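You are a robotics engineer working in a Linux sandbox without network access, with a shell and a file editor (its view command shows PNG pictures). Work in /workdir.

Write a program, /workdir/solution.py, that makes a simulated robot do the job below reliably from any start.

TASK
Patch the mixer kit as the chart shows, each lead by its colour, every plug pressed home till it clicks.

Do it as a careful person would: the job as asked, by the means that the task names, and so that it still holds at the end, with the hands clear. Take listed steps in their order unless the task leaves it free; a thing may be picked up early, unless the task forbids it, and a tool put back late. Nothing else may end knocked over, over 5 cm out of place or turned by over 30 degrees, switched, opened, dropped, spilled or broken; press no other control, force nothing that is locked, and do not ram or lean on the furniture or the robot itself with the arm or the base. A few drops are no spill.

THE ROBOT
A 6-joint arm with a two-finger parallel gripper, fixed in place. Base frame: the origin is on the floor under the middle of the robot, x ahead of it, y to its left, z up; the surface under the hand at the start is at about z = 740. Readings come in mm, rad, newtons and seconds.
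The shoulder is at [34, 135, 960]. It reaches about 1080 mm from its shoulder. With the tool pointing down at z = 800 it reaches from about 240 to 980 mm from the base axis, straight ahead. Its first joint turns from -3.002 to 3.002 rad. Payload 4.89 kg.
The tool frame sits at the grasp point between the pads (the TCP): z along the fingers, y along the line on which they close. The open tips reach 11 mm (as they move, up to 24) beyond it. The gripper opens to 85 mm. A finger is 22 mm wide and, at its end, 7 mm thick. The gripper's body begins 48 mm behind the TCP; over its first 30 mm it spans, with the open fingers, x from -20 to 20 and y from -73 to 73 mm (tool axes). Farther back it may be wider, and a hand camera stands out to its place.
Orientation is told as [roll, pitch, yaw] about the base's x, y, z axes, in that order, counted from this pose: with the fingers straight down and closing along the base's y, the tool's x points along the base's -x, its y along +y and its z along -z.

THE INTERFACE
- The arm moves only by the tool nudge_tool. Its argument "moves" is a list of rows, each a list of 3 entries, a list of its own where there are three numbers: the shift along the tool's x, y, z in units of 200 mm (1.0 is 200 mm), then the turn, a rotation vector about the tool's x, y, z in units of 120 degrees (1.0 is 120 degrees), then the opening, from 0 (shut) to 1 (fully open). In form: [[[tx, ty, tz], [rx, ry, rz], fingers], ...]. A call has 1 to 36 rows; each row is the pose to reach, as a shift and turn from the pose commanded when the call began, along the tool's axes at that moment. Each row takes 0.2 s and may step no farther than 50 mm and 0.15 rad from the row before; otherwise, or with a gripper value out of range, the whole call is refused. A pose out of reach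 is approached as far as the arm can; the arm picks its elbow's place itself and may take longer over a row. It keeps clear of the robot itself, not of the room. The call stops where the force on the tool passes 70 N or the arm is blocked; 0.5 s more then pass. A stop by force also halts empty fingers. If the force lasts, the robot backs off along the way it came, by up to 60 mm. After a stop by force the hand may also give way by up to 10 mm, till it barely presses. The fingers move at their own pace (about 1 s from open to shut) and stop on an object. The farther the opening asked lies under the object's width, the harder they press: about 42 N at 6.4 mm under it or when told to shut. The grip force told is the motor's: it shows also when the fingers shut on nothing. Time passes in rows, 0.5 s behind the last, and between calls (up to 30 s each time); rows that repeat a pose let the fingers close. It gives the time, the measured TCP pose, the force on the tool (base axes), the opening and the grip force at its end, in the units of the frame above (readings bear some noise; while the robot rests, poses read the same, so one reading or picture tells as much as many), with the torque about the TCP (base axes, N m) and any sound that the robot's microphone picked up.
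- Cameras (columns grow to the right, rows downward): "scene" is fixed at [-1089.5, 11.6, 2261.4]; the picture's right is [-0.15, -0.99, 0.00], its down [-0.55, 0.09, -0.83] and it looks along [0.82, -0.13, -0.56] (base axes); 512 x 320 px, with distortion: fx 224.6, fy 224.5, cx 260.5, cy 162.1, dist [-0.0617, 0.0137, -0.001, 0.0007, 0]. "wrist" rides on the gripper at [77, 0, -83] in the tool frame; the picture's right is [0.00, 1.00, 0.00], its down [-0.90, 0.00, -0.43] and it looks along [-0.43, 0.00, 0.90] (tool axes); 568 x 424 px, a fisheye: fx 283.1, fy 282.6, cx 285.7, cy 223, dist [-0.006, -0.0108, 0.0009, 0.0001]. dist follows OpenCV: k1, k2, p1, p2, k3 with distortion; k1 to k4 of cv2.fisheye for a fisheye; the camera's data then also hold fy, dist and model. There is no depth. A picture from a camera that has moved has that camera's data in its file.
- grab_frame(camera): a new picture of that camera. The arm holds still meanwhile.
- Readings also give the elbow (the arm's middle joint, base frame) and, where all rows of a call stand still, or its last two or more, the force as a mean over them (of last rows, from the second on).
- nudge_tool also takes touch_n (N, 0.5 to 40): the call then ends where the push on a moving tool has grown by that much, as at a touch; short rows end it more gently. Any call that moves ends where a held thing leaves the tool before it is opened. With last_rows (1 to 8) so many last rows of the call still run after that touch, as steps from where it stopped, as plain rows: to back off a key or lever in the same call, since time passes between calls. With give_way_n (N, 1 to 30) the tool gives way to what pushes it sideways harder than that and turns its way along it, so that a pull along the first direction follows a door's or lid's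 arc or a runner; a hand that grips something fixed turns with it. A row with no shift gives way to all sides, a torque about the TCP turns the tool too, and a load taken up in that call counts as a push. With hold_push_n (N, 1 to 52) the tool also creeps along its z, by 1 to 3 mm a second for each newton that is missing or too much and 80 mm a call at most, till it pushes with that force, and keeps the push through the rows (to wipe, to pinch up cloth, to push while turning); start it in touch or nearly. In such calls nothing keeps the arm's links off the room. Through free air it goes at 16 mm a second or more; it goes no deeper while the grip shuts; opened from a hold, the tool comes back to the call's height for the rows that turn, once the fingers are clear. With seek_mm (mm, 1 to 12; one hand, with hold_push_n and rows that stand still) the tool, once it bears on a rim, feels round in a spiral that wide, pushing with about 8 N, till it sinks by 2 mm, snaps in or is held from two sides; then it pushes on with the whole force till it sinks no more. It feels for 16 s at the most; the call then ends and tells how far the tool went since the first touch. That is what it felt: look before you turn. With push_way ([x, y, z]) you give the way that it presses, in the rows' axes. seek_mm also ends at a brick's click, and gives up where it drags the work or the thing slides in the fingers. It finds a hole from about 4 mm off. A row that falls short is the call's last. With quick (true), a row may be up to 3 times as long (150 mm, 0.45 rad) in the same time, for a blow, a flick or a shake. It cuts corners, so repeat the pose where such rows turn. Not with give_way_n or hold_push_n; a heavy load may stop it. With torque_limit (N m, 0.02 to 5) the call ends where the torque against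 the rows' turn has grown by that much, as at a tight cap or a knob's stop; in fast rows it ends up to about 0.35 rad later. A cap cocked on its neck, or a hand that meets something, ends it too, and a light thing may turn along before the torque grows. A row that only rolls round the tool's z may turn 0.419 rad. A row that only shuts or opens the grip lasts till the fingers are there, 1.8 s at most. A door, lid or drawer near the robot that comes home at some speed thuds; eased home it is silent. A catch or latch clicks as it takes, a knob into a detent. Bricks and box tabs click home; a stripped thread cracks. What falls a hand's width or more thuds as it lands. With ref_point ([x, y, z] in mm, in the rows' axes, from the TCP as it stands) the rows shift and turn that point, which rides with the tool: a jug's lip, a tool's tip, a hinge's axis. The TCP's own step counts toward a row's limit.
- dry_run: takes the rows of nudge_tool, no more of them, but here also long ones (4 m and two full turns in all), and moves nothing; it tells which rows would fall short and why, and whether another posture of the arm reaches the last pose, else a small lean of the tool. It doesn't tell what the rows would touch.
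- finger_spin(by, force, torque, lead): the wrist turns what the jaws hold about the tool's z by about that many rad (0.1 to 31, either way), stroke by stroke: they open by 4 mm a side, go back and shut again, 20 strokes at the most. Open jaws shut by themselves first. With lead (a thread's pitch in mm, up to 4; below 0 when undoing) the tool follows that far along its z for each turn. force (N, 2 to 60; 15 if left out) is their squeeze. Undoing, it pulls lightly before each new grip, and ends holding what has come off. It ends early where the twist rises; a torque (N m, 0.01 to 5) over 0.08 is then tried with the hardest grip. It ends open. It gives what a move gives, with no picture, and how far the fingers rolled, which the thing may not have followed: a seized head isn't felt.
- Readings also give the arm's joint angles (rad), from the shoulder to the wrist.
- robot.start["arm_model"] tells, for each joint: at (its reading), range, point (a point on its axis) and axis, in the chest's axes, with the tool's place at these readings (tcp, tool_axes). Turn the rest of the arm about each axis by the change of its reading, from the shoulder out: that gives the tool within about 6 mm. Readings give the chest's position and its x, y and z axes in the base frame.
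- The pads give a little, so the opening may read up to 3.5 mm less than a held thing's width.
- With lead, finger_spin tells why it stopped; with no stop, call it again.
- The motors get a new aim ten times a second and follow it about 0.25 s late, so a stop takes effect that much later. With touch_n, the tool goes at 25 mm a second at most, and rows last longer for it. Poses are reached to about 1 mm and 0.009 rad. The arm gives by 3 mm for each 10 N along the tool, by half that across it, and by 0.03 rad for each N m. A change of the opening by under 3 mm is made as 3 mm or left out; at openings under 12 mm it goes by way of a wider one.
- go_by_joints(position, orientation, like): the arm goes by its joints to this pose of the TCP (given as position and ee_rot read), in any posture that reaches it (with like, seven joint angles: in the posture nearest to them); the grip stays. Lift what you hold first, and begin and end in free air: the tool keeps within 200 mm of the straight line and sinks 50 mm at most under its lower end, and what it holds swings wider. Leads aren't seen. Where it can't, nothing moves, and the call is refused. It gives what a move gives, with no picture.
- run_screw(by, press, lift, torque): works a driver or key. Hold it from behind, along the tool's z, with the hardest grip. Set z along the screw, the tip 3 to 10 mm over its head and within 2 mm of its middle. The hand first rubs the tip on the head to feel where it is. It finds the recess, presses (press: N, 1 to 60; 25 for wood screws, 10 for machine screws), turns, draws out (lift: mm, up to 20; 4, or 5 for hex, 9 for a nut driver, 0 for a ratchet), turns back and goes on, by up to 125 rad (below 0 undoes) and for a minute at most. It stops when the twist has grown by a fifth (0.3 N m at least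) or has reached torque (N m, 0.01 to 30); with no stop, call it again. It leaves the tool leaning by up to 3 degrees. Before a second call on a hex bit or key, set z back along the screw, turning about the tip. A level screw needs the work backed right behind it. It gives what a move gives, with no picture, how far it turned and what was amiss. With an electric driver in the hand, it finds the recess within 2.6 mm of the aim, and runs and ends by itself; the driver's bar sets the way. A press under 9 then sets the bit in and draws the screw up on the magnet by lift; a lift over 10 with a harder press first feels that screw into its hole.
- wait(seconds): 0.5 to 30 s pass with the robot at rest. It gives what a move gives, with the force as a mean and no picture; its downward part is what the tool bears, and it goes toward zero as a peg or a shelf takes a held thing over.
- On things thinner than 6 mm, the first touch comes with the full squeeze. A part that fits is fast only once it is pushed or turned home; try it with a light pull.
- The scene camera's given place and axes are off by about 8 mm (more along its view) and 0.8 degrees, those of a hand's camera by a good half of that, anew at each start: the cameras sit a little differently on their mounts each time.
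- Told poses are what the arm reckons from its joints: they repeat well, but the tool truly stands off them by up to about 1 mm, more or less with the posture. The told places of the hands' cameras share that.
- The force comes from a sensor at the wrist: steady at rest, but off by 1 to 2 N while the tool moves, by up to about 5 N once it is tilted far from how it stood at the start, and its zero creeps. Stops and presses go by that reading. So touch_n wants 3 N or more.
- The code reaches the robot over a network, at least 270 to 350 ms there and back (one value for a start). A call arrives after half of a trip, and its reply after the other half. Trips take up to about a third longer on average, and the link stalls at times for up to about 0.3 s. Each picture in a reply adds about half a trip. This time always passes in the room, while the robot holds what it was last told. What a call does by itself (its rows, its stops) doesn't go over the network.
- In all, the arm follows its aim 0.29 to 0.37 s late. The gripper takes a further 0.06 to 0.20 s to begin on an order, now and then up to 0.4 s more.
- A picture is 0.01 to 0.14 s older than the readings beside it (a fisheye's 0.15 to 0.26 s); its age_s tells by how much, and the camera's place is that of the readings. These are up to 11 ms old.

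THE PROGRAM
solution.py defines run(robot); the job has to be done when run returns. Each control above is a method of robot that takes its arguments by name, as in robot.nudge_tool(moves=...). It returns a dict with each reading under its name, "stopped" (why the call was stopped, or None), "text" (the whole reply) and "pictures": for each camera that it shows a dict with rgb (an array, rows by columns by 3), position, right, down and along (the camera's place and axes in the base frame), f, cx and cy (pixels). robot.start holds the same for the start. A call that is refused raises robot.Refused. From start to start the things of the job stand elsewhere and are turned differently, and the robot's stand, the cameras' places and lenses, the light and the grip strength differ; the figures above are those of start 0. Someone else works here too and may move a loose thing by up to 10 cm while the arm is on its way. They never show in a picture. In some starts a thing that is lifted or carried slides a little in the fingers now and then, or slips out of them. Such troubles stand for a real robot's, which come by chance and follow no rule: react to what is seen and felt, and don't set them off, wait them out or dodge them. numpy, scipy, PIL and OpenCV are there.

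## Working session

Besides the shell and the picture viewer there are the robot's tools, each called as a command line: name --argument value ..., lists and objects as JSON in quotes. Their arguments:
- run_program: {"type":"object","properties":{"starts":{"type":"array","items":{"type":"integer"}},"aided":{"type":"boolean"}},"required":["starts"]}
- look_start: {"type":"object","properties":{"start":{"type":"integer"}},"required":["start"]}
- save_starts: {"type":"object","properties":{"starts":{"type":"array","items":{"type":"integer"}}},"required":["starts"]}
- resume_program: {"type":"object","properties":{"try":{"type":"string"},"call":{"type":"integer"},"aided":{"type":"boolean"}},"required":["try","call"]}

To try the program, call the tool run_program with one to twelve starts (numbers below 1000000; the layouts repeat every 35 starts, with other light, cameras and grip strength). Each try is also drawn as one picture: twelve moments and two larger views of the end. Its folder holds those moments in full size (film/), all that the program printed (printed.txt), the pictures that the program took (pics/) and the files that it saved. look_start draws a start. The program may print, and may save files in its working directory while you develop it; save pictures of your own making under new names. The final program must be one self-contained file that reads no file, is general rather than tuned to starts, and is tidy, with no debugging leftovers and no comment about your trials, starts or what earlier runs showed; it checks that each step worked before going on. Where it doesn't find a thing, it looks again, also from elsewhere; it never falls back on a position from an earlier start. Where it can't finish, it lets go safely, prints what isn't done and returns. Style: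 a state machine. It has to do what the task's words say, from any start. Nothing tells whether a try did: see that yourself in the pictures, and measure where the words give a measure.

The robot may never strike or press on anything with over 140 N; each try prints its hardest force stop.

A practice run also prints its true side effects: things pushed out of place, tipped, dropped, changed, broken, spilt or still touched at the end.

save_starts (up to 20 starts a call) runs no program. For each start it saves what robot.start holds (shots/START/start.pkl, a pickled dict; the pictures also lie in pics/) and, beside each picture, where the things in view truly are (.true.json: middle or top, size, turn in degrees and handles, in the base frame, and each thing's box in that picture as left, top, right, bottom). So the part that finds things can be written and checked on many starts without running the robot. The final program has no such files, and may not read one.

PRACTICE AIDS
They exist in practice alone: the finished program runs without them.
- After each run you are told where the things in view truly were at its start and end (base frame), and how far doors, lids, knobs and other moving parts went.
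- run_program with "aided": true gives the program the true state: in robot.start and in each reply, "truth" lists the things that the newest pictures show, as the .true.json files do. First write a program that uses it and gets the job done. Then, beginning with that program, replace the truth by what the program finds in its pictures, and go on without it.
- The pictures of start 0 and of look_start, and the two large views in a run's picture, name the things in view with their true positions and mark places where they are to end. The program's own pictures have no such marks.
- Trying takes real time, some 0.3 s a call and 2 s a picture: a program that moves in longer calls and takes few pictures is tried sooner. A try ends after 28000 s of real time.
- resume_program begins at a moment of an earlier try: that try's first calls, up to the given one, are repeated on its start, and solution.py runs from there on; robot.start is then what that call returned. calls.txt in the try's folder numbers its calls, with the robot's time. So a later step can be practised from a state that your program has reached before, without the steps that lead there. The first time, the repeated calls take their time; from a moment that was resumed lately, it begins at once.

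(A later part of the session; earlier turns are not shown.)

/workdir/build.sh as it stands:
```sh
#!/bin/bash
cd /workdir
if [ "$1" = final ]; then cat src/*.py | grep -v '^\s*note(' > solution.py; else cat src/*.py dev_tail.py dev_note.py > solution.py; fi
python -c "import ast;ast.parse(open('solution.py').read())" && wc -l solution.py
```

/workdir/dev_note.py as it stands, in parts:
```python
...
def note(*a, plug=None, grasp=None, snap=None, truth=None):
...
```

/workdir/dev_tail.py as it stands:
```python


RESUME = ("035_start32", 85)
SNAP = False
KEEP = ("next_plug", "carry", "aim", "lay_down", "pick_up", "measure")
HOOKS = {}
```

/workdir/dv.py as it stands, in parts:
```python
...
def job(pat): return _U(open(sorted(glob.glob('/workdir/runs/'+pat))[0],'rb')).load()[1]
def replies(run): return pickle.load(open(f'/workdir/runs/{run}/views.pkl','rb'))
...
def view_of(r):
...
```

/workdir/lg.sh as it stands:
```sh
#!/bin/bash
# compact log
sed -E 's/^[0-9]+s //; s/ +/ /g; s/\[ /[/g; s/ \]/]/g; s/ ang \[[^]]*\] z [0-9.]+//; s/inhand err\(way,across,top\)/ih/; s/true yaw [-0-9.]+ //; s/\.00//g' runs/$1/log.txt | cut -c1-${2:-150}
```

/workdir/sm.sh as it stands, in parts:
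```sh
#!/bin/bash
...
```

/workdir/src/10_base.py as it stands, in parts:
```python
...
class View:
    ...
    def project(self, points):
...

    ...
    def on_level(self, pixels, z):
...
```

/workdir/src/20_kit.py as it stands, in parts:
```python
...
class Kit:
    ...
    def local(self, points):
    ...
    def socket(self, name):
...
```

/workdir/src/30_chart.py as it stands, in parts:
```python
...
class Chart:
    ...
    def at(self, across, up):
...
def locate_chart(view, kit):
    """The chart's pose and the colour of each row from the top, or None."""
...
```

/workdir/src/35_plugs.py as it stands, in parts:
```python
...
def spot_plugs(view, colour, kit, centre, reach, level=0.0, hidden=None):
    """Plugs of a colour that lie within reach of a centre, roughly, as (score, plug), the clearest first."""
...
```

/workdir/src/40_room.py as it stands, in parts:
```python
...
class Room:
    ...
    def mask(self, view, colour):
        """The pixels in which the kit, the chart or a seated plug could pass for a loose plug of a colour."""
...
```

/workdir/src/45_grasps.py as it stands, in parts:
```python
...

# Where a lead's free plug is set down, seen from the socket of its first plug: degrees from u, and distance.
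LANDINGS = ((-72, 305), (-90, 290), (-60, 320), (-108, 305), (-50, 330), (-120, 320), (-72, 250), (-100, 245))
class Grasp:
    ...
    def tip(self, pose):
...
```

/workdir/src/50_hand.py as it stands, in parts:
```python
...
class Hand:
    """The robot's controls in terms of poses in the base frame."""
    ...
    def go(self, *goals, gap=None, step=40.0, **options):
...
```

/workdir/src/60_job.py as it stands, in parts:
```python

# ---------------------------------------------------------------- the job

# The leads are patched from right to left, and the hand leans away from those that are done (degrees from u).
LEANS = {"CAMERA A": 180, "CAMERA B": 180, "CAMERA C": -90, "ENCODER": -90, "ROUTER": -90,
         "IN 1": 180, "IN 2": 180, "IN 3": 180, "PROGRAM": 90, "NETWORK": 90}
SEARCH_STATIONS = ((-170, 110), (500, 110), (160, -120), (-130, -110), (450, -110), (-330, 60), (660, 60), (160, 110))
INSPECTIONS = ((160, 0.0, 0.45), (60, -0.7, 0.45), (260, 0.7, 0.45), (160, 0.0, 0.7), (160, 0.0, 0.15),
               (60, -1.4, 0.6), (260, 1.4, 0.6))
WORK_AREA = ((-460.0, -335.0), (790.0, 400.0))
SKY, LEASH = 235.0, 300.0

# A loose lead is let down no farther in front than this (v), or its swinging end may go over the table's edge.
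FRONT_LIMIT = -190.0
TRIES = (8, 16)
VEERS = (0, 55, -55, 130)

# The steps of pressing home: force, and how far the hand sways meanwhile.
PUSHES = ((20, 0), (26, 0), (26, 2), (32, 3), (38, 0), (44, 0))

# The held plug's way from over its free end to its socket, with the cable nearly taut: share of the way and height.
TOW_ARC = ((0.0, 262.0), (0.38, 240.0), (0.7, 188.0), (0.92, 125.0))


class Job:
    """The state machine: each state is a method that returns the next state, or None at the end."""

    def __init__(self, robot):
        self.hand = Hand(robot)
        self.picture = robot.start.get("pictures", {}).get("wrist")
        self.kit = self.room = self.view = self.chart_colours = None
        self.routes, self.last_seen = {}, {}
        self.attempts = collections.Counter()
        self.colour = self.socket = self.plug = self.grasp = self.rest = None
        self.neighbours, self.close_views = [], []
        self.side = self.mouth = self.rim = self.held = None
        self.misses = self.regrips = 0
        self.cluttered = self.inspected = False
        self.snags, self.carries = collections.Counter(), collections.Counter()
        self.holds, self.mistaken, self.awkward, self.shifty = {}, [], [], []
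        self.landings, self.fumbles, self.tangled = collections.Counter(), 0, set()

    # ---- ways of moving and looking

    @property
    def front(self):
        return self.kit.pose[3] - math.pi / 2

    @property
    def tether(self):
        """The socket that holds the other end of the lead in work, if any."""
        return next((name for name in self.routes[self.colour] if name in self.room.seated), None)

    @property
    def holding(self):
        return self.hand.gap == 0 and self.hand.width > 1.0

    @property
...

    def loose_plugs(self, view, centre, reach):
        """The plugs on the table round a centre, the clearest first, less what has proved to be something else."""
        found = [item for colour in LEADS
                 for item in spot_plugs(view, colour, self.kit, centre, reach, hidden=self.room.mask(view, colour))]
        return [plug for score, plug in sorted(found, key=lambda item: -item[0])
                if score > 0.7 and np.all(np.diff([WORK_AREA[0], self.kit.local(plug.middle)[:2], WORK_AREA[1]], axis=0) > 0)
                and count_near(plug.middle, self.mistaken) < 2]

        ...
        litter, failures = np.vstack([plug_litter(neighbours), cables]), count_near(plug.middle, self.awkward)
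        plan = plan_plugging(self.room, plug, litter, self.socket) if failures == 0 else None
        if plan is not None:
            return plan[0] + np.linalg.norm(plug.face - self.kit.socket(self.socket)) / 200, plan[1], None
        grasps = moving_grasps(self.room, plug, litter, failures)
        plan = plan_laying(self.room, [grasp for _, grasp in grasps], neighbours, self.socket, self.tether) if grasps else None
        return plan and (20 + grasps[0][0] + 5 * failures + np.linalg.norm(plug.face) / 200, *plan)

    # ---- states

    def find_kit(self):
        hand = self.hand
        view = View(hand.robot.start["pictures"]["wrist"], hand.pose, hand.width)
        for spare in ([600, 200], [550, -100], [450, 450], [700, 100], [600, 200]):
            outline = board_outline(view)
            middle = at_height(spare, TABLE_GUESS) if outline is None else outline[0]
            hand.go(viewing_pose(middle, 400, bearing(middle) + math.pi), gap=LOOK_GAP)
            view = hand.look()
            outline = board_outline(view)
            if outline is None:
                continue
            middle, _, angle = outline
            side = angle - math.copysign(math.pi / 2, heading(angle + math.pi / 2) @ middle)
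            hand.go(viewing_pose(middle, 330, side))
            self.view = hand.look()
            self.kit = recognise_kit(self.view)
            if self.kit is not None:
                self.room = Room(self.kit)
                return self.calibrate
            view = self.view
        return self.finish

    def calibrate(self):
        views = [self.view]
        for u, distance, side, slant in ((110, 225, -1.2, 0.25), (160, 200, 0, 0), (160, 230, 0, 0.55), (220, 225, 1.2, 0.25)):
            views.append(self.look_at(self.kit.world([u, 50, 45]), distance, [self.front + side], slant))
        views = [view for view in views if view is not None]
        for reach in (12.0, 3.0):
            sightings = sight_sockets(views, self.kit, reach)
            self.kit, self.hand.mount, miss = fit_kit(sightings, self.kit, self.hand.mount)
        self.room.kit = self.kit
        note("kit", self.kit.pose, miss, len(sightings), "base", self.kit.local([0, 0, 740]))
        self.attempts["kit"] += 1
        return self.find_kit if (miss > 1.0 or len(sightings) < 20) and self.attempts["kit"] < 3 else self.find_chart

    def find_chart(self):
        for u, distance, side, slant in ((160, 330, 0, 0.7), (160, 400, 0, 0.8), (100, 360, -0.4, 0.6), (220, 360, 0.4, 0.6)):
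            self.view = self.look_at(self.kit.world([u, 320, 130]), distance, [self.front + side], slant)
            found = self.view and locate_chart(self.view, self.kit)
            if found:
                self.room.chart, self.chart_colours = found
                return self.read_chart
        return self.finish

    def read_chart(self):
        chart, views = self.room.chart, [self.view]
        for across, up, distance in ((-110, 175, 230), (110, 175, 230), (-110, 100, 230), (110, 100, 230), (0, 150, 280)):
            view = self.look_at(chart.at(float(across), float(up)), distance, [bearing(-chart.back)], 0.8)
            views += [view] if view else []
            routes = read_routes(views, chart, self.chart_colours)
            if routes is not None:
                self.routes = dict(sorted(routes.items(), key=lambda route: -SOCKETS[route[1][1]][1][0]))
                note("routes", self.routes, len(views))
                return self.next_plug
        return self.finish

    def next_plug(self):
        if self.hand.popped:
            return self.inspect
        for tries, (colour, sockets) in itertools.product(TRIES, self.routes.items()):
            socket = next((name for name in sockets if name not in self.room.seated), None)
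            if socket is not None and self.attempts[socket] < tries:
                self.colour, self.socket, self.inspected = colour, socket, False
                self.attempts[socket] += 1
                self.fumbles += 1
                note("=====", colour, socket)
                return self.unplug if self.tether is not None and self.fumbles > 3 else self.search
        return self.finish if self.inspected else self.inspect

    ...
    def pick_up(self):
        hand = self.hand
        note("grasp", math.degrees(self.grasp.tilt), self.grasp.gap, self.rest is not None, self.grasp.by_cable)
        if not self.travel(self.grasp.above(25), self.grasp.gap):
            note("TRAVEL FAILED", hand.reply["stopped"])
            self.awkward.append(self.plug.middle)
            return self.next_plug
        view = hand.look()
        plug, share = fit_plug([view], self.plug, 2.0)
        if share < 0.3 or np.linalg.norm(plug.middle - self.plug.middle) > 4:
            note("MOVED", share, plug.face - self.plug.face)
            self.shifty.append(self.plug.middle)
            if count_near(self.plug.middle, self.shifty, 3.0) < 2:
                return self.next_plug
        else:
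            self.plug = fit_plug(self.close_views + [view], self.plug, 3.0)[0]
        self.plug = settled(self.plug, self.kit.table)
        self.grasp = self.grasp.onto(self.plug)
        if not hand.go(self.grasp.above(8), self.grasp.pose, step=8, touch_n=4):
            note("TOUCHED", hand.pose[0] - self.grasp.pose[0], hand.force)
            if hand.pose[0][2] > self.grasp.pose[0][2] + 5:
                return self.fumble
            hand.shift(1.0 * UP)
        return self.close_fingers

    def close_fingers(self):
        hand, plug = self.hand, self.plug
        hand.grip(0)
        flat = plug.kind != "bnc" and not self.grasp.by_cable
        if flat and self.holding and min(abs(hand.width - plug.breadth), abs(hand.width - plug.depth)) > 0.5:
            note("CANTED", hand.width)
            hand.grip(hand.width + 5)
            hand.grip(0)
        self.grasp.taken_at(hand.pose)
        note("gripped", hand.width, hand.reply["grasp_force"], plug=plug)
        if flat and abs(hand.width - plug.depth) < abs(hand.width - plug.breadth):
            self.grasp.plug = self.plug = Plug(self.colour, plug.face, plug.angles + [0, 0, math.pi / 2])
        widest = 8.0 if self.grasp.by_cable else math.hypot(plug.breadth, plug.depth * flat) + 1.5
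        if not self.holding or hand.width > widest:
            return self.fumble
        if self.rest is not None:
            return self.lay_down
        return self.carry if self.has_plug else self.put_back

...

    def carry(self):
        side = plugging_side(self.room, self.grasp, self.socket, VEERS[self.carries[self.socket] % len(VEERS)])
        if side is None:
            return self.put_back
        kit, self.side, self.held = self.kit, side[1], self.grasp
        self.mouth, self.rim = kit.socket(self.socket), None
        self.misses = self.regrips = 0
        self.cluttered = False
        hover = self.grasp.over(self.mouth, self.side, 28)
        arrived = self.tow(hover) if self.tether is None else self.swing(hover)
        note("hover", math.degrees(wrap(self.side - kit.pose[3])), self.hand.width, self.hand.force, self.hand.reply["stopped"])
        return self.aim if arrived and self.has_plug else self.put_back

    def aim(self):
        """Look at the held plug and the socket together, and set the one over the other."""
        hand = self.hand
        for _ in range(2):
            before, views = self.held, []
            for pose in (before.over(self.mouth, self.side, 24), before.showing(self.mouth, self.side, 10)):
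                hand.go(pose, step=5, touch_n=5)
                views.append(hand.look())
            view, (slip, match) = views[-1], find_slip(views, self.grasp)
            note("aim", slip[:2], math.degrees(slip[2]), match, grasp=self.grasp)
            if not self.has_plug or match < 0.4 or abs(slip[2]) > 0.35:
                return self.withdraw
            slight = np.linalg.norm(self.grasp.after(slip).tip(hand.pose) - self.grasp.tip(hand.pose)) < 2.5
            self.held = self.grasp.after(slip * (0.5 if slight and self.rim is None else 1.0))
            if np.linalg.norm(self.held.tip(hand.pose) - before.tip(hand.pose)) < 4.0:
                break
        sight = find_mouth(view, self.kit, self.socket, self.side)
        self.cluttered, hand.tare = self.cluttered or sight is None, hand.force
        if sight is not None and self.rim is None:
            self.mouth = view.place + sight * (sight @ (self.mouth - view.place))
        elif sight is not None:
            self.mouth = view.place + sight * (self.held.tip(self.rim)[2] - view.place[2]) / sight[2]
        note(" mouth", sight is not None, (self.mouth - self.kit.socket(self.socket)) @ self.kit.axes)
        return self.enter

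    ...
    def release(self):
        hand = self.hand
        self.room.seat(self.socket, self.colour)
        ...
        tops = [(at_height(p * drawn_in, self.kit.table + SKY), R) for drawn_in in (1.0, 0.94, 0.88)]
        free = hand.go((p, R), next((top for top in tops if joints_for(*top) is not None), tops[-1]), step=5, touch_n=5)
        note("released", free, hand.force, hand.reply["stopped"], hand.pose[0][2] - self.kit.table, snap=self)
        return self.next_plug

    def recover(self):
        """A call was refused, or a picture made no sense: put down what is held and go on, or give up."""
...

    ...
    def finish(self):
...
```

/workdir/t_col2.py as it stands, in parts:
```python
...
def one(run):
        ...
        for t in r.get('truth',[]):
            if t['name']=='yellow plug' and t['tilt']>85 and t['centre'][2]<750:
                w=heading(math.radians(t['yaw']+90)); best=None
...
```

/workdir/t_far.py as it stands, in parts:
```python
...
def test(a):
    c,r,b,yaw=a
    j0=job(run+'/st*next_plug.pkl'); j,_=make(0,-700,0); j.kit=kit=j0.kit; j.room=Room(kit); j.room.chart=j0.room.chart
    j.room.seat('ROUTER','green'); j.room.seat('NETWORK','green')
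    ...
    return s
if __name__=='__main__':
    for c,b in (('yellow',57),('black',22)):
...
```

```bash
cd /workdir && sed -i 's/^RESUME = .*/RESUME = None/' dev_tail.py; ./lg.sh 036_start32 170 | head -24; ./sm.sh 036_start32 035_start62 035_start67 | sed -E 's/stopped in row.*/stopped/' | grep -v "  land"| head -40
```

```text
#2 c91 rolls [[0.95 -7] [0.88 -44] [0.91 -5] [0.87 132]]
#2 c91 measured 0.95 2 161.25 -6.66 | err [0.3 -0.4 -0.5] tilt 90
#2 c91 grasp 30 30 True False
#3 c96 CANTED 20.90
#3 c98 gripped 20.90 31.30 | err [-0.3 -0.5 -0.3] tilt 90
#3 c102 let go 20.50 stopped in row 4: the force on the tool changed by as much as was asked; the commanded pose now lies on the row's line, as far along as the tool got
#3 c104 laid
#3 c104 ===== black ENCODER
#4 c107 search [272.6 -129.7] [[251. -130.] [457. -101.]] [0.65 1.54]
#6 c113 rolls [[0.96 0] [0.92 -1] [0.90 0] [0.63 92]]
#6 c113 measured 0.96 2 160.10 -0.37 | err [0.6 -0.2 -1.] tilt 62
#6 c113 grasp 60 36 False False
#7 c118 gripped 20.10 32.20 | err [0.4 -0.4 -1.] tilt 62
#7 c120 tow [340.3 -290.1 6.] 167.68 46
#7 c122 hover -90 20.10 [-0.1 0.5 -1.4] None
#9 c126 aim [-0.2 0.1] 3.95 0.65 | ih [-0.3 0.3 1.4] tilt 5
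#9 c126 mouth True [-0.2 0.2 0.2]
#9 c128 enter 1.72 [-0.2 1.5 -1.8]
#9 c129 try 3.50
#9 c130 push 14 3.58 [0.2 1.] [-1.4 1.8 12.7] None
#9 c131 push 20 8.41 [0.3 0.9] [-2.3 0. 18.3] snap
#9 c132 follow 8.45 20.20
#9 c136 released True [0.5 0.9 -1.5] None 234.63
#9 c136 ===== black PROGRAM
== 036_start32
 #3 c102 let go 20.50 stopped
yellow CAMERAB #19 c182 let go 14.10 stopped
#19 c184 RETRY yellow CAMERAB
yellow IN3 #27 c219 MOVED 0 [0. 0. 0.]
#27 c219 RETRY yellow IN3
red CAMERAA #37 c266 hover -180 0 [0.4 -0.6 -3.5] stopped
#37 c268 RETRY red CAMERAA
blue IN1 #64 c397 no way
== 035_start62
black ENCODER #25 c106 let go 20 stopped
#25 c108 RETRY black ENCODER
black ENCODER #31 c136 SEEK 2.95 [0.2 -4.2 -3.] None
black ENCODER #31 c136 MISSED 1
black ENCODER #33 c143 aim [-1.6 0.] -6.82 0.84 | ih [0.9 -0.1 -1.1] tilt 7
black ENCODER #33 c146 SEEK 2.29 [-0. -0. -2.3] None
black ENCODER #33 c148 MISSED 2
yellow CAMERAB #45 c214 let go 14.30 stopped
#45 c216 RETRY yellow CAMERAB
yellow CAMERAB #49 c229 TOUCHED [-0.1 0.1 3.1] [2.7 2.4 2.2]
yellow CAMERAB #49 c234 hover -180 0 [2.5 2.4 1.] stopped
#49 c236 RETRY yellow CAMERAB
blue CAMERAC #80 c390 SEEK 6.18 [0.2 2.7 -6.2] None
== 035_start67
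#22 c88 RETRY black ENCODER
black ENCODER #23 c91 no way
#23 c91 RETRY black ENCODER
#24 c94 RETRY black ENCODER
black ENCODER #25 c97 no way
#25 c97 RETRY black ENCODER
black ENCODER #34 c124 NOT FOUND | 
yellow CAMERAB #37 c139 let go 14 None
#37 c141 RETRY yellow CAMERAB
#74 c322 RETRY black ENCODER
black ENCODER #83 c349 NOT FOUND | 
#83 c349 RETRY black ENCODER
black ENCODER #92 c376 NOT FOUND | 
black ENCODER #96 c388 no way
```

```bash
cd /workdir && sed -n 60,130p src/20_kit.py; sed -n 38,125p src/30_chart.py
```

```text
def socket_pattern(kind, offsets):
    """Brightness of a socket's light plate with its hole, at some offsets (u, v) from its middle."""
    x, y = np.abs(offsets[..., 0]), np.abs(offsets[..., 1])
    w, h = HOLES[kind]
    hole = np.hypot(x, y) - w / 2 if kind == "bnc" else np.maximum(x - w / 2, y - h / 2)
    plate = np.minimum(PLATE_SIDE / 2 - np.maximum(x, y), hole)
    return (0.5 + 0.5 * np.tanh(plate / 0.7)).astype(np.float32)


def match_pattern(patch, pattern):
    return peak_of(cv2.matchTemplate(*[a - cv2.GaussianBlur(a, (0, 0), 6) for a in (patch, pattern)], cv2.TM_CCOEFF_NORMED))


def find_socket(view, kit, name, reach):
    """Match quality and pixel of a socket, looked for within reach of where the kit's pose puts it."""
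    pitch = 0.5
    centre = kit.socket(name)
    if not view.shows(grid(centre, kit.u, kit.v, 18.0, 18.0, 18.0)).all():
        return 0.0, None
    patch = view.sample(grid(centre, kit.u, kit.v, 17 + reach, 17 + reach, pitch))[..., 0]
    quality, at = match_pattern(patch, socket_pattern(SOCKETS[name][0], grid(np.zeros(2), *np.eye(2), 17, 17, pitch)))
    shift = at * pitch - reach
    return quality, view.project(centre + shift[0] * kit.u + shift[1] * kit.v)


def sight_sockets(views, kit, reach):
    found = [(view, name, *find_socket(view, kit, name, reach)) for view in views for name in SOCKETS]
    return [(view, name, pixel) for view, name, quality, pixel in found if quality > 0.6]


def fit_kit(sightings, kit, mount):
    """Kit pose and camera mount that explain the sightings best, and the typical miss in pixels."""
    views = {id(view): view for view, _, _ in sightings}.values()

    def misses(x):
        for view in views:
            view.remount(x[4:])
        trial = Kit(x[:4])
        pixels = [view.project(trial.socket(name)) - pixel for view, name, pixel in sightings]
        return np.concatenate(pixels + [x[4:7] / 15, x[7:] / 0.03, [(x[2] - TABLE_GUESS) / 2]])

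    fit = least_squares(misses, np.concatenate([kit.pose, mount]), loss="soft_l1", f_scale=0.5, x_scale="jac")
    miss = np.percentile(np.abs(misses(fit.x)[:-7]), 80)
    return Kit(fit.x[:4]), fit.x[4:], miss


def recognise_kit(view):
    """The kit's pose from a view of the whole board, or None."""
    outline = board_outline(view)
    if outline is None:
        return None
    middle, _, angle = outline
    guesses = []
    for yaw in (angle, angle + math.pi):
        kit = Kit([*middle, yaw])
        kit = Kit([*(2 * middle - kit.middle())[:2], TABLE_GUESS, yaw])
        guesses.append((sight_sockets([view], kit, 16.0), kit))
    sightings, kit = max(guesses, key=lambda guess: len(guess[0]))
    if len(sightings) < 6:
        return None
    kit, _, miss = fit_kit(sightings, kit, np.zeros(6))
    return kit if miss < 1.0 else None

}


class Chart:
    def __init__(self, x, y, yaw, table):
        self.foot = np.array([x, y, table + CHART_FOOT])
        self.across, self.back = heading(yaw), heading(yaw + math.pi / 2)
        self.slope = math.cos(CHART_LEAN) * UP + math.sin(CHART_LEAN) * self.back

    def at(self, across, up):
        return self.foot + np.multiply.outer(across, self.across) + np.multiply.outer(up, self.slope)


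def colour_bar(view, colour, kit):
    """End pixels of the chart's bar of a colour: the thickest long straight streak behind the board."""
    labels, count = ndimage.label(likeness(view, colour) > 0.5)
    best = (0, None)
    for label in 1 + np.flatnonzero(np.bincount(labels.ravel())[1:count + 1] > 120):
        pixels = np.argwhere(labels == label)[:, ::-1].astype(float)
        middle = pixels.mean(axis=0)
        _, spread, axes = np.linalg.svd(pixels - middle, full_matrices=False)
        length, width = spread * math.sqrt(12 / len(pixels))
        behind = kit.local(view.on_level(middle, kit.table))[1] > BOARD[3]
        if behind and 50 < length < 220 and width < 0.15 * length and len(pixels) > best[0]:
            ends = middle + np.outer([-0.5, 0.5], axes[0] * length)
            best = (len(pixels), ends[np.argsort(view.rays(ends) @ kit.u)])
    return best[1]


def locate_chart(view, kit):
    """The chart's pose and the colour of each row from the top, or None."""
    bars = {colour: colour_bar(view, colour, kit) for colour in HUES}
    if any(ends is None for ends in bars.values()):
        return None
    order = sorted(bars, key=lambda colour: -view.rays(bars[colour])[:, 2].sum())
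    fits = []
    for black_row in range(5):
        colours = order[:black_row] + ["black"] + order[black_row:]

        def misses(x):
            chart = Chart(*x, kit.table)
            ends = np.array([-BAR_HALF_LENGTH, BAR_HALF_LENGTH])
            return np.concatenate([(view.project(chart.at(ends, np.full(2, up))) - bars[colour]).ravel()
                                   for colour, up in zip(colours, CHART_ROWS) if colour != "black"])

        fit = least_squares(misses, [*kit.world([160, 240, 0])[:2], kit.pose[3]], loss="soft_l1", x_scale="jac")
        fits.append((np.median(np.abs(fit.fun)), Chart(*fit.x, kit.table), colours))
    miss, chart, colours = min(fits, key=lambda fit: fit[0])
    return (chart, colours) if miss < 2.0 else None


def last_sign_scores(view, chart, side, row, signs):
    """How well the last sign in a row's left (-1) or right (+1) box matches each given sign; None if it is hidden."""
    pitch = 0.4
    points = grid(chart.at(side * 130.0, CHART_ROWS[row] + 6.5), chart.across, -chart.slope, 54.5, 14.5, pitch)
    if not view.shows(points[::12, ::12]).all():
        return None
    grey = view.sample(points).mean(axis=2)
    ink = ramp(grey, np.percentile(grey, 85), np.percentile(grey, 2))
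    marks = [box for box in ndimage.find_objects(ndimage.label(ink > 0.5)[0])
             if 9 < (box[0].stop - box[0].start) * pitch < 27 and (box[1].stop - box[1].start) * pitch > 5]
    if not marks:
        return None
    mark = cv2.resize(ink[max(marks, key=lambda box: box[1].stop)], (5, 7), interpolation=cv2.INTER_AREA)
    return [np.corrcoef(mark.ravel(), [c == "#" for c in "".join(GLYPHS[sign])])[0, 1] for sign in signs]


def read_routes(views, chart, colours):
    """For each lead its front-row socket and its mixer socket, or None if the print is not clear.

    The flat plugs fit one pair of sockets each; the rows of the round ones are read by their last signs."""
    rows = [row for row, colour in enumerate(colours) if LEADS[colour] == "bnc"]
    routes = {colour: [name for name, (kind, _) in SOCKETS.items() if kind == LEADS[colour] != "bnc"] for colour in colours}
    for side, word, signs in ((-1, "CAMERA ", "ABC"), (1, "IN ", "123")):
        readings = [[last_sign_scores(view, chart, side, row, signs) for view in views] for row in rows]
        scores = np.nan_to_num([np.mean([r for r in row if r is not None] or [np.zeros(3)], axis=0) for row in readings])
        (second, _), (best, picks) = sorted((scores[range(3), picks].sum(), picks)
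                                            for picks in itertools.permutations(range(3)))[-2:]
        if best < 1.4 or best - second < 0.25:
            return None
        for row, pick in zip(rows, picks):
            routes[colours[row]].append(word + signs[pick])
    return routes
```

```bash
cd /workdir && cat > t_reg.py <<'E'
from dv import *
import multiprocessing as mp
def one(run):
    try: j=job(run+'/st*next_plug.pkl'); R=replies(run)
    except Exception as e: return None
    ch=[locate_chart(view_of(r),j.kit) is not None for r in R[6:7]]
    fp=tp=0; lo=[]
    for r in R[8:]:
        v=view_of(r)
        if v.gap<25 or not 300<v.place[2]-740<420: continue
        c=v.on_level([285,150],740)
        for s,p in spot_plugs(v,'yellow',j.kit,c,280,hidden=j.room.mask(v,'yellow')):
            T=[np.array(t['centre']) for t in r.get('truth',[]) if t['name']=='yellow plug']
            d=min([np.linalg.norm(v.project(t)-v.project(p.middle)) for t in T],default=99)
            if s>0.7 and d>14: fp+=1
            elif d<=14: tp+=1; lo.append(s)
    return f'{run} chart {ch} yellow true {tp} false {fp} scores {np.percentile(lo,[0,50]).round(2) if lo else None}'
if __name__=='__main__':
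    runs=sorted(r[5:] for p in sys.argv[1:] for r in glob.glob('runs/'+p))
    for s in mp.Pool(2).map(one,runs):
        if s: print(s)
E
time python t_reg.py 034_start32 034_start34 034_start24 034_start26 028_start13 027_start15 028_start12 031_start19 034_start33 '035*'
```

```text
027_start15 chart [True] yellow true 6 false 6 scores [0.68 0.92]
028_start12 chart [True] yellow true 14 false 10 scores [0.66 0.93]
028_start13 chart [True] yellow true 32 false 15 scores [0.68 0.97]
031_start19 chart [True] yellow true 12 false 20 scores [0.74 0.93]
034_start24 chart [True] yellow true 21 false 19 scores [0.73 0.92]
034_start26 chart [True] yellow true 11 false 8 scores [0.7  0.94]
034_start32 chart [True] yellow true 36 false 0 scores [0.81 0.95]
034_start33 chart [True] yellow true 15 false 20 scores [0.68 0.96]
034_start34 chart [True] yellow true 11 false 6 scores [0.83 0.96]
035_start32 chart [True] yellow true 25 false 28 scores [0.67 0.89]
035_start62 chart [True] yellow true 18 false 12 scores [0.73 0.98]
035_start67 chart [True] yellow true 24 false 32 scores [0.71 0.94]
real	0m32.481s
user	0m57.998s
sys	0m2.612s
```

```bash
cd /workdir && python - <<'E'
s=open('t_reg.py').read()
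s=s.replace("        c=v.on_level([285,150],740)\n","        c=v.on_level([285,150],740)\n        j.room.seated={k:'yellow' for k in ('CAMERA B','IN 3')}\n")
s=s.replace("if s>0.7 and d>14: fp+=1","l=j.kit.local(p.middle)\n            if s>0.7 and d>14 and np.all(l[:2]>WORK_AREA[0]) and np.all(l[:2]<WORK_AREA[1]): fp+=1; F.append(tuple((l[:2]/10).round().astype(int)*10))")
s=s.replace("lo=[]","lo=[]; F=[]").replace("if lo else None}'","if lo else None} {[list(map(int,f)) for f in set(F)][:6]}'")
open('t_reg.py','w').write(s)
E
python t_reg.py 034_start34 034_start24 028_start13 027_start15 031_start19 034_start33 '035*'
```

```text
027_start15 chart [True] yellow true 4 false 6 scores [0.9  0.95] [[160, 100], [180, -10], [170, 90], [180, 140], [160, -30], [180, 110]]
028_start13 chart [True] yellow true 25 false 15 scores [0.88 0.98] [[170, 110], [140, 130], [190, 150], [130, 90], [70, 80], [200, 110]]
031_start19 chart [True] yellow true 5 false 20 scores [0.93 0.96] [[100, 120], [150, 130], [240, 130], [210, 120], [70, 110], [40, 90]]
034_start24 chart [True] yellow true 5 false 19 scores [0.97 0.97] [[130, 20], [0, 30], [130, 100], [150, 110], [250, 100], [100, 100]]
034_start33 chart [True] yellow true 7 false 20 scores [0.96 0.97] [[0, 30], [160, 110], [210, 190], [100, 80], [230, 150], [130, 20]]
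034_start34 chart [True] yellow true 7 false 6 scores [0.89 0.98] [[180, 100], [250, 90], [160, 100], [120, 80], [160, 90], [220, 150]]
035_start32 chart [True] yellow true 10 false 28 scores [0.83 0.93] [[150, 130], [200, 210], [40, 90], [160, 140], [200, 170], [130, 130]]
035_start62 chart [True] yellow true 11 false 11 scores [0.97 0.98] [[210, 110], [120, 100], [180, 90], [180, 160], [160, 90], [180, 150]]
035_start67 chart [True] yellow true 10 false 30 scores [0.98 0.99] [[60, 120], [40, 90], [100, 150], [160, 140], [130, 130], [140, 140]]
```

```bash
cd /workdir && python vw.py 035_start62 1.2 7 8; ./build.sh final; python -m pyflakes solution.py 2>&1 | head; awk 'length>120{n++} length>130{m++} END{print n,m}' solution.py; grep -n "note" solution.py
```

```text
1830 solution.py
python3.13: No module named pyflakes
35 1
```

View /workdir/v/a.png

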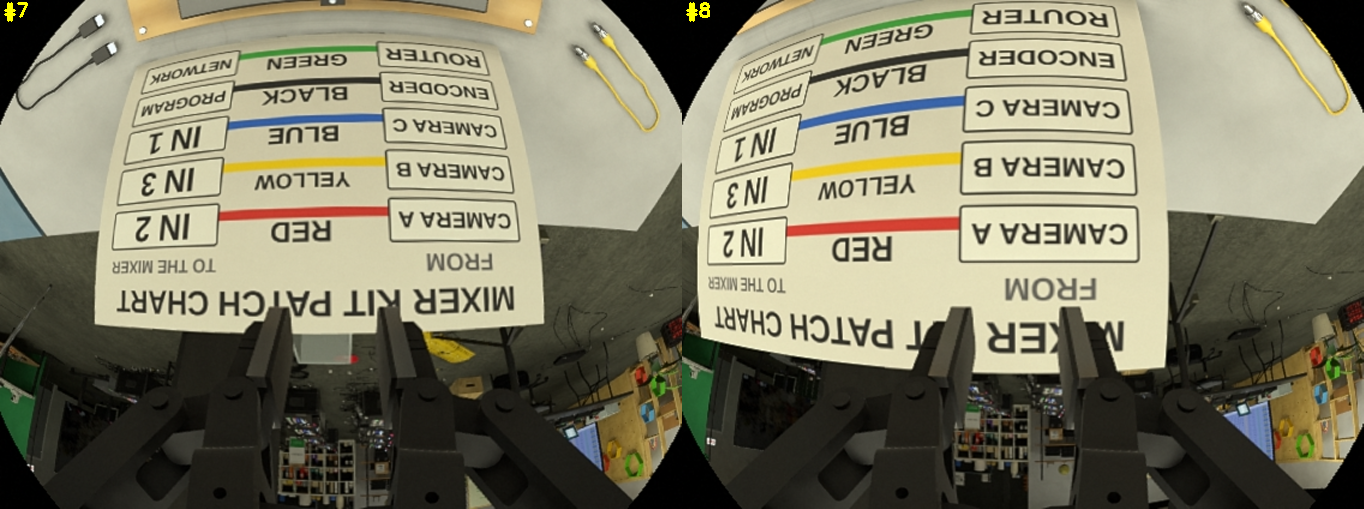

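```bash
cd /workdir && cp -r src src_bak_036 && python - <<'E'
s=open('src/60_job.py').read()
a=s.index('    # ---- ways of moving and looking\n')+len('    # ---- ways of moving and looking\n')
b=s.index('    def loose_plugs(self')
c=s.index('    # ---- states\n')
moving=s[a:b].rstrip()+'\n'
helpers=s[b:c]
states=s[c:]
pilot='''

# ---------------------------------------------------------------- ways through the room

# Height over the table at which the empty hand clears all leads, and how far a plug may go from its seated mate.
SKY, LEASH = 235.0, 300.0

# The held plug's way from over its free end to its socket, with the cable nearly taut: share of the way and height.
TOW_ARC = ((0.0, 262.0), (0.38, 240.0), (0.7, 188.0), (0.92, 125.0))


class Pilot:
    """Takes the hand, empty or with a plug of the lead in work, from place to place."""

    def __init__(self, robot):
        self.hand = Hand(robot)
        self.lens = robot.start.get("pictures", {}).get("wrist")
        self.kit = self.room = None
        self.routes, self.last_seen = {}, {}
        self.landings, self.tangled = collections.Counter(), set()

        # The plug in work, and where it goes.
        self.colour = self.plug = self.grasp = self.socket = self.mouth = self.side = None
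        self.neighbours = []
'''+moving.replace('self.picture','self.lens')
open('src/55_pilot.py','w').write(pilot)
head='''

# ---------------------------------------------------------------- the job

# Places (u, v) that are searched for loose plugs, and the part of the table where one may lie.
SEARCH_STATIONS = ((-170, 110), (500, 110), (160, -120), (-130, -110), (450, -110), (-330, 60), (660, 60), (160, 110))
WORK_AREA = ((-460.0, -335.0), (790.0, 400.0))

# Views of the kit for its calibration (u, distance, side, slant), of the chart (the same), of the chart's print
# (across, up, distance) and of the seated plugs (u, side, slant).
KIT_VIEWS = ((110, 225, -1.2, 0.25), (160, 200, 0, 0), (160, 230, 0, 0.55), (220, 225, 1.2, 0.25))
CHART_VIEWS = ((160, 330, 0, 0.7), (160, 400, 0, 0.8), (100, 360, -0.4, 0.6), (220, 360, 0.4, 0.6))
PRINT_VIEWS = ((-110.0, 175.0, 230), (110.0, 175.0, 230), (-110.0, 100.0, 230), (110.0, 100.0, 230), (0.0, 150.0, 280))
INSPECTIONS = ((160, 0.0, 0.45), (60, -0.7, 0.45), (260, 0.7, 0.45), (160, 0.0, 0.7), (160, 0.0, 0.15),
               (60, -1.4, 0.6), (260, 1.4, 0.6))

# A loose lead is let down no farther in front than this (v), or its swinging end may go over the table's edge.
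FRONT_LIMIT = -190.0

# Attempts that a socket gets before the others have their turn, and in all.
TRIES = (8, 16)

# How the hand's lean over a socket changes from one failed attempt to the next (degrees).
VEERS = (0, 55, -55, 130)

# The steps of pressing home: force, and how far the hand sways meanwhile.
PUSHES = ((20, 0), (26, 0), (26, 2), (32, 3), (38, 0), (44, 0))


class Job(Pilot):
    """The state machine: each state is a method that returns the next state, or None at the end."""

    def __init__(self, robot):
        super().__init__(robot)
        self.view = self.chart_colours = None
        self.close_views, self.inspected = [], False

        # The plug in work: where it is to be laid, its hold after slipping, and the pose where it met the plate.
        self.rest = self.held = self.rim = None
        self.misses = self.regrips = self.fumbles = 0
        self.cluttered = False

        # By socket: what has been tried, and the hold with which its plug went in.
        self.attempts, self.snags, self.carries = (collections.Counter() for _ in range(3))
        self.holds = {}

        # Places where a plug proved to be none, could not be gripped, or did not look as measured.
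        self.mistaken, self.awkward, self.shifty = [], [], []

'''
open('src/60_job.py','w').write(head+helpers+states)
def sub(f,a,b):
    s=open(f).read(); assert s.count(a)==1,(f,a,s.count(a)); open(f,'w').write(s.replace(a,b))
J='src/60_job.py'
sub('src/45_grasps.py','''# Where a lead's free plug is set down''','''# The leads are patched from right to left, and the hand leans away from those that are done (degrees from u).
LEANS = {"CAMERA A": 180, "CAMERA B": 180, "CAMERA C": -90, "ENCODER": -90, "ROUTER": -90,
         "IN 1": 180, "IN 2": 180, "IN 3": 180, "PROGRAM": 90, "NETWORK": 90}

# Where a lead's free plug is set down''')
sub(J,'for u, distance, side, slant in ((110, 225, -1.2, 0.25), (160, 200, 0, 0), (160, 230, 0, 0.55), (220, 225, 1.2, 0.25)):','for u, distance, side, slant in KIT_VIEWS:')
sub(J,'for u, distance, side, slant in ((160, 330, 0, 0.7), (160, 400, 0, 0.8), (100, 360, -0.4, 0.6), (220, 360, 0.4, 0.6)):','for u, distance, side, slant in CHART_VIEWS:')
sub(J,'for across, up, distance in ((-110, 175, 230), (110, 175, 230), (-110, 100, 230), (110, 100, 230), (0, 150, 280)):','for across, up, distance in PRINT_VIEWS:')
sub(J,'chart.at(float(across), float(up))','chart.at(across, up)')
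docs={'find_kit':'Find the wooden board, looking from other places if need be, and recognise the sockets on it.',
'calibrate':"Fit the kit's pose and the camera's mount to close pictures of the sockets.",
'find_chart':'Locate the chart behind the kit by its coloured bars.',
'read_chart':'Take closer pictures till the print is clear; the leads are then sorted from right to left.',
'next_plug':'Choose the next empty socket; when none is left, check the work and finish.',
'search':'Look for a loose plug of the lead in work, first where it was last seen.',
'pick_up':'See from just above that the plug still lies as measured, and lower the open fingers round it.',
'close_fingers':'Grip, and judge by the width what the fingers hold.',
'fumble':'The grip has failed: the next one at this place will be of another kind.',
'lay_down':'Lay the held plug where it can be taken with a hold that does for plugging in.',
'let_go':'Open the fingers and lift the hand clear.',
'carry':'Bring the held plug upright over its socket.',
'sweep':"Push a cable off the socket with the held plug's tip.",
'missed':'The tip is not in the hole: lift it and aim again.',
'withdraw':'Lift the plug off the socket, so as to lay it down and begin anew.',
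'release':'The plug has clicked: let it go and back off along the fingers.',
'give_up':'Let go and lift the hand clear.',
'finish':'Leave the open hand high over the kit.',
'report':'Print what is not done.'}
for k,d in docs.items(): sub(J,f'    def {k}(self):\n',f'    def {k}(self):\n        """{d}"""\n')
sub(J,'''        free = hand.go((p, R), next(''','''        hand.go((p, R), next(''')
sub(J,'note("released", free, ','note("released", not hand.reply["stopped"], ')
sub(J,'    # ---- states\n','    # ---- states: getting to know the kit\n')
sub(J,'    def next_plug(self):','    # ---- states: getting hold of a plug\n\n    def next_plug(self):')
sub(J,'    def carry(self):','    # ---- states: plugging in\n\n    def carry(self):')
sub(J,'    def recover(self):','    # ---- states: ending\n\n    def recover(self):')
dep='''    @property
    def depth(self):
        """How far the held plug's tip is under the socket's mouth."""
        return self.mouth[2] - self.held.tip(self.hand.pose)[2]

'''
sub(J,dep,''); sub(J,'    def loose_plugs(self',dep+'    def loose_plugs(self')
s=open('src/10_base.py').read()
open('src/10_base.py','w').write('''"""Patch the mixer kit as its chart shows, with the hand's camera, the wrist's force sensor and the microphone.

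The state machine (Job) runs:

    find_kit > calibrate > find_chart > read_chart > next_plug
    next_plug > search > measure > pick_up > close_fingers > carry > aim > enter > press_home > release > next_plug
    next_plug > inspect > next_plug > finish > report

A plug that can't be plugged in from where it lies is first laid elsewhere (lay_down). The other states deal with
failed grips, missed or covered sockets and plugs that stick. Lengths are in mm, angles in rad, forces in N.
A pose is the TCP's place and the matrix of the tool's axes in the base frame.
"""

'''+s)
E
./build.sh final; awk 'length>120{print FILENAME":"FNR": "$0}' src/*.py | grep -v " note("
```

```text
1900 solution.py
src/10_base.py:123:     upper, fore, link = [math.sin(a) * out + math.cos(a) * UP for a in (lift, lift + elbow, lift + elbow - pitch + math.pi / 2)]
src/20_kit.py:72:     return peak_of(cv2.matchTemplate(*[a - cv2.GaussianBlur(a, (0, 0), 6) for a in (patch, pattern)], cv2.TM_CCOEFF_NORMED))
src/30_chart.py:4: HUES = {"red": (2.0, 16.0, 0.42), "yellow": (58.0, 14.0, 0.45), "green": (122.0, 35.0, 0.27), "blue": (218.0, 22.0, 0.42)}
src/30_chart.py:110:     routes = {colour: [name for name, (kind, _) in SOCKETS.items() if kind == LEADS[colour] != "bnc"] for colour in colours}
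src/30_chart.py:113:         scores = np.nan_to_num([np.mean([r for r in row if r is not None] or [np.zeros(3)], axis=0) for row in readings])
src/40_room.py:31:     """Spheres (base frame) that cover the first wrist joint and the forearm, and those of the shoulder and upper arm."""
src/40_room.py:56:     spheres = [(x, y, radius) for x in (-5, -11, -17, -23) for y in (-aside, aside)] + [(5, -aside, 4), (5, aside, 4), (-33, 0, 4)]
src/40_room.py:67:     points = np.vstack([grid(at_height(plug.along(-40.0), table + z), way, across, 54, 30, 2.0) for z in (2, 6, 10, 14)])
src/40_room.py:73:         own = np.where(behind < 34, plug.breadth / 2 + 3, 5 + 0.15 * (behind - 34)) if colour in (plug.colour, "black") else 0
src/40_room.py:148:             solids.append(self.kit.socket(socket) + [13 * heading(a * 2 * math.pi) + z * UP for a in t for z in (0, 42)])
src/45_grasps.py:75:         (p, R), lean, half = self.over(mouth, side, height), heading(side), HOLES[self.plug.kind][not self.plug.on_edge] / 2
src/47_held.py:54:         profile = ndimage.map_coordinates(contrasts[kind], np.broadcast_arrays(v[:, None] + shifts, u[:, None]), order=1)
src/47_held.py:62:         rarity = sum(cost * np.log1p((s / usual) ** 2) for s, cost, usual in zip(slip, (0.02, 0.04, 0.05), (1.2, 1.0, 0.05)))
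src/50_hand.py:38:             rows.append([(R0.T @ (p - p0) / 200).tolist(), (last / math.radians(120)).tolist(), min(1.0, self.gap / FULL_GAP)])
src/50_hand.py:47:         return not re.search(rf"^[^(]*\b{len(poses)}\b", self.robot.dry_run(moves=self.rows(poses)).get("would fall short", ""))
src/55_pilot.py:52:                 self.room.clearance(pose, gap, canopy, passing=True) >= (-1.0 if leg else least) for pose in part)), None)
src/55_pilot.py:81:                 ([raised(start, 60), lifted(goal, sky), goal], [1]), ([lifted(start, sky), raised(goal, 60), goal], [1]),
src/55_pilot.py:108:             return [raised(pose, 80), grasp.holding(foot + 115 * aside + 0.92 * height * UP, -UP, heading(bearing(top)))]
src/55_pilot.py:116:         ways = [(self.arch(self.hand.pose, height) + self.arch(goal, height)[::-1] + [goal], []) for height in (290, 240)]
src/55_pilot.py:147:             arc = [grasp.holding(at_height(place.face + share * (self.mouth - place.face), kit.table + height), -UP, top)
src/55_pilot.py:171:         across, points = heading(plug.angles[0] + side * math.pi / 2), plug.along(np.array([4.0, -14.0, -42.0])) + 4 * UP
src/55_pilot.py:174:         nearer = [(back * heading(way) + height * UP, way) for back, height in ((130, 205), (190, 205), (160, 310), (230, 310))
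src/55_pilot.py:177:             pose = viewing_pose(plug.middle, 0.0, lens_side, max(0.0, math.atan2(offset @ heading(lens_side), offset[2])))
src/55_pilot.py:181:                     and self.room.clearance(pose, LOOK_GAP, bool(self.room.seated)) > 0 and self.travel(pose, LOOK_GAP)):
src/60_job.py:60:                 if score > 0.7 and np.all(np.diff([WORK_AREA[0], self.kit.local(plug.middle)[:2], WORK_AREA[1]], axis=0) > 0)
src/60_job.py:70:         plan = plan_laying(self.room, [grasp for _, grasp in grasps], neighbours, self.socket, self.tether) if grasps else None
src/60_job.py:152:         """See that every plug that clicked is still in its socket; one that cables hide is looked at from other sides."""
src/60_job.py:207:         self.neighbours = [fit_plug(views, other, 0.3)[0] if np.linalg.norm(other.middle - spotted.middle) < 60 else other
src/60_job.py:209:         plan = self.plan(self.plug, self.neighbours, cable_litter(views, self.plug, self.kit.table)) if share > 0.6 else None
src/60_job.py:304:             spots = [at_height(face - out * self.kit.v - back * way, self.kit.table + 85) for back in (140 - out / 2, 50, 0)]
src/60_job.py:480:         self.holds[self.socket], self.fumbles = (self.grasp.over(self.mouth, self.side, -self.plug.shape["nose"]), self.grasp), 0
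src/60_job.py:517:             print("Nothing is patched:", "the kit was not found." if self.room is None else "the chart could not be read.")
```

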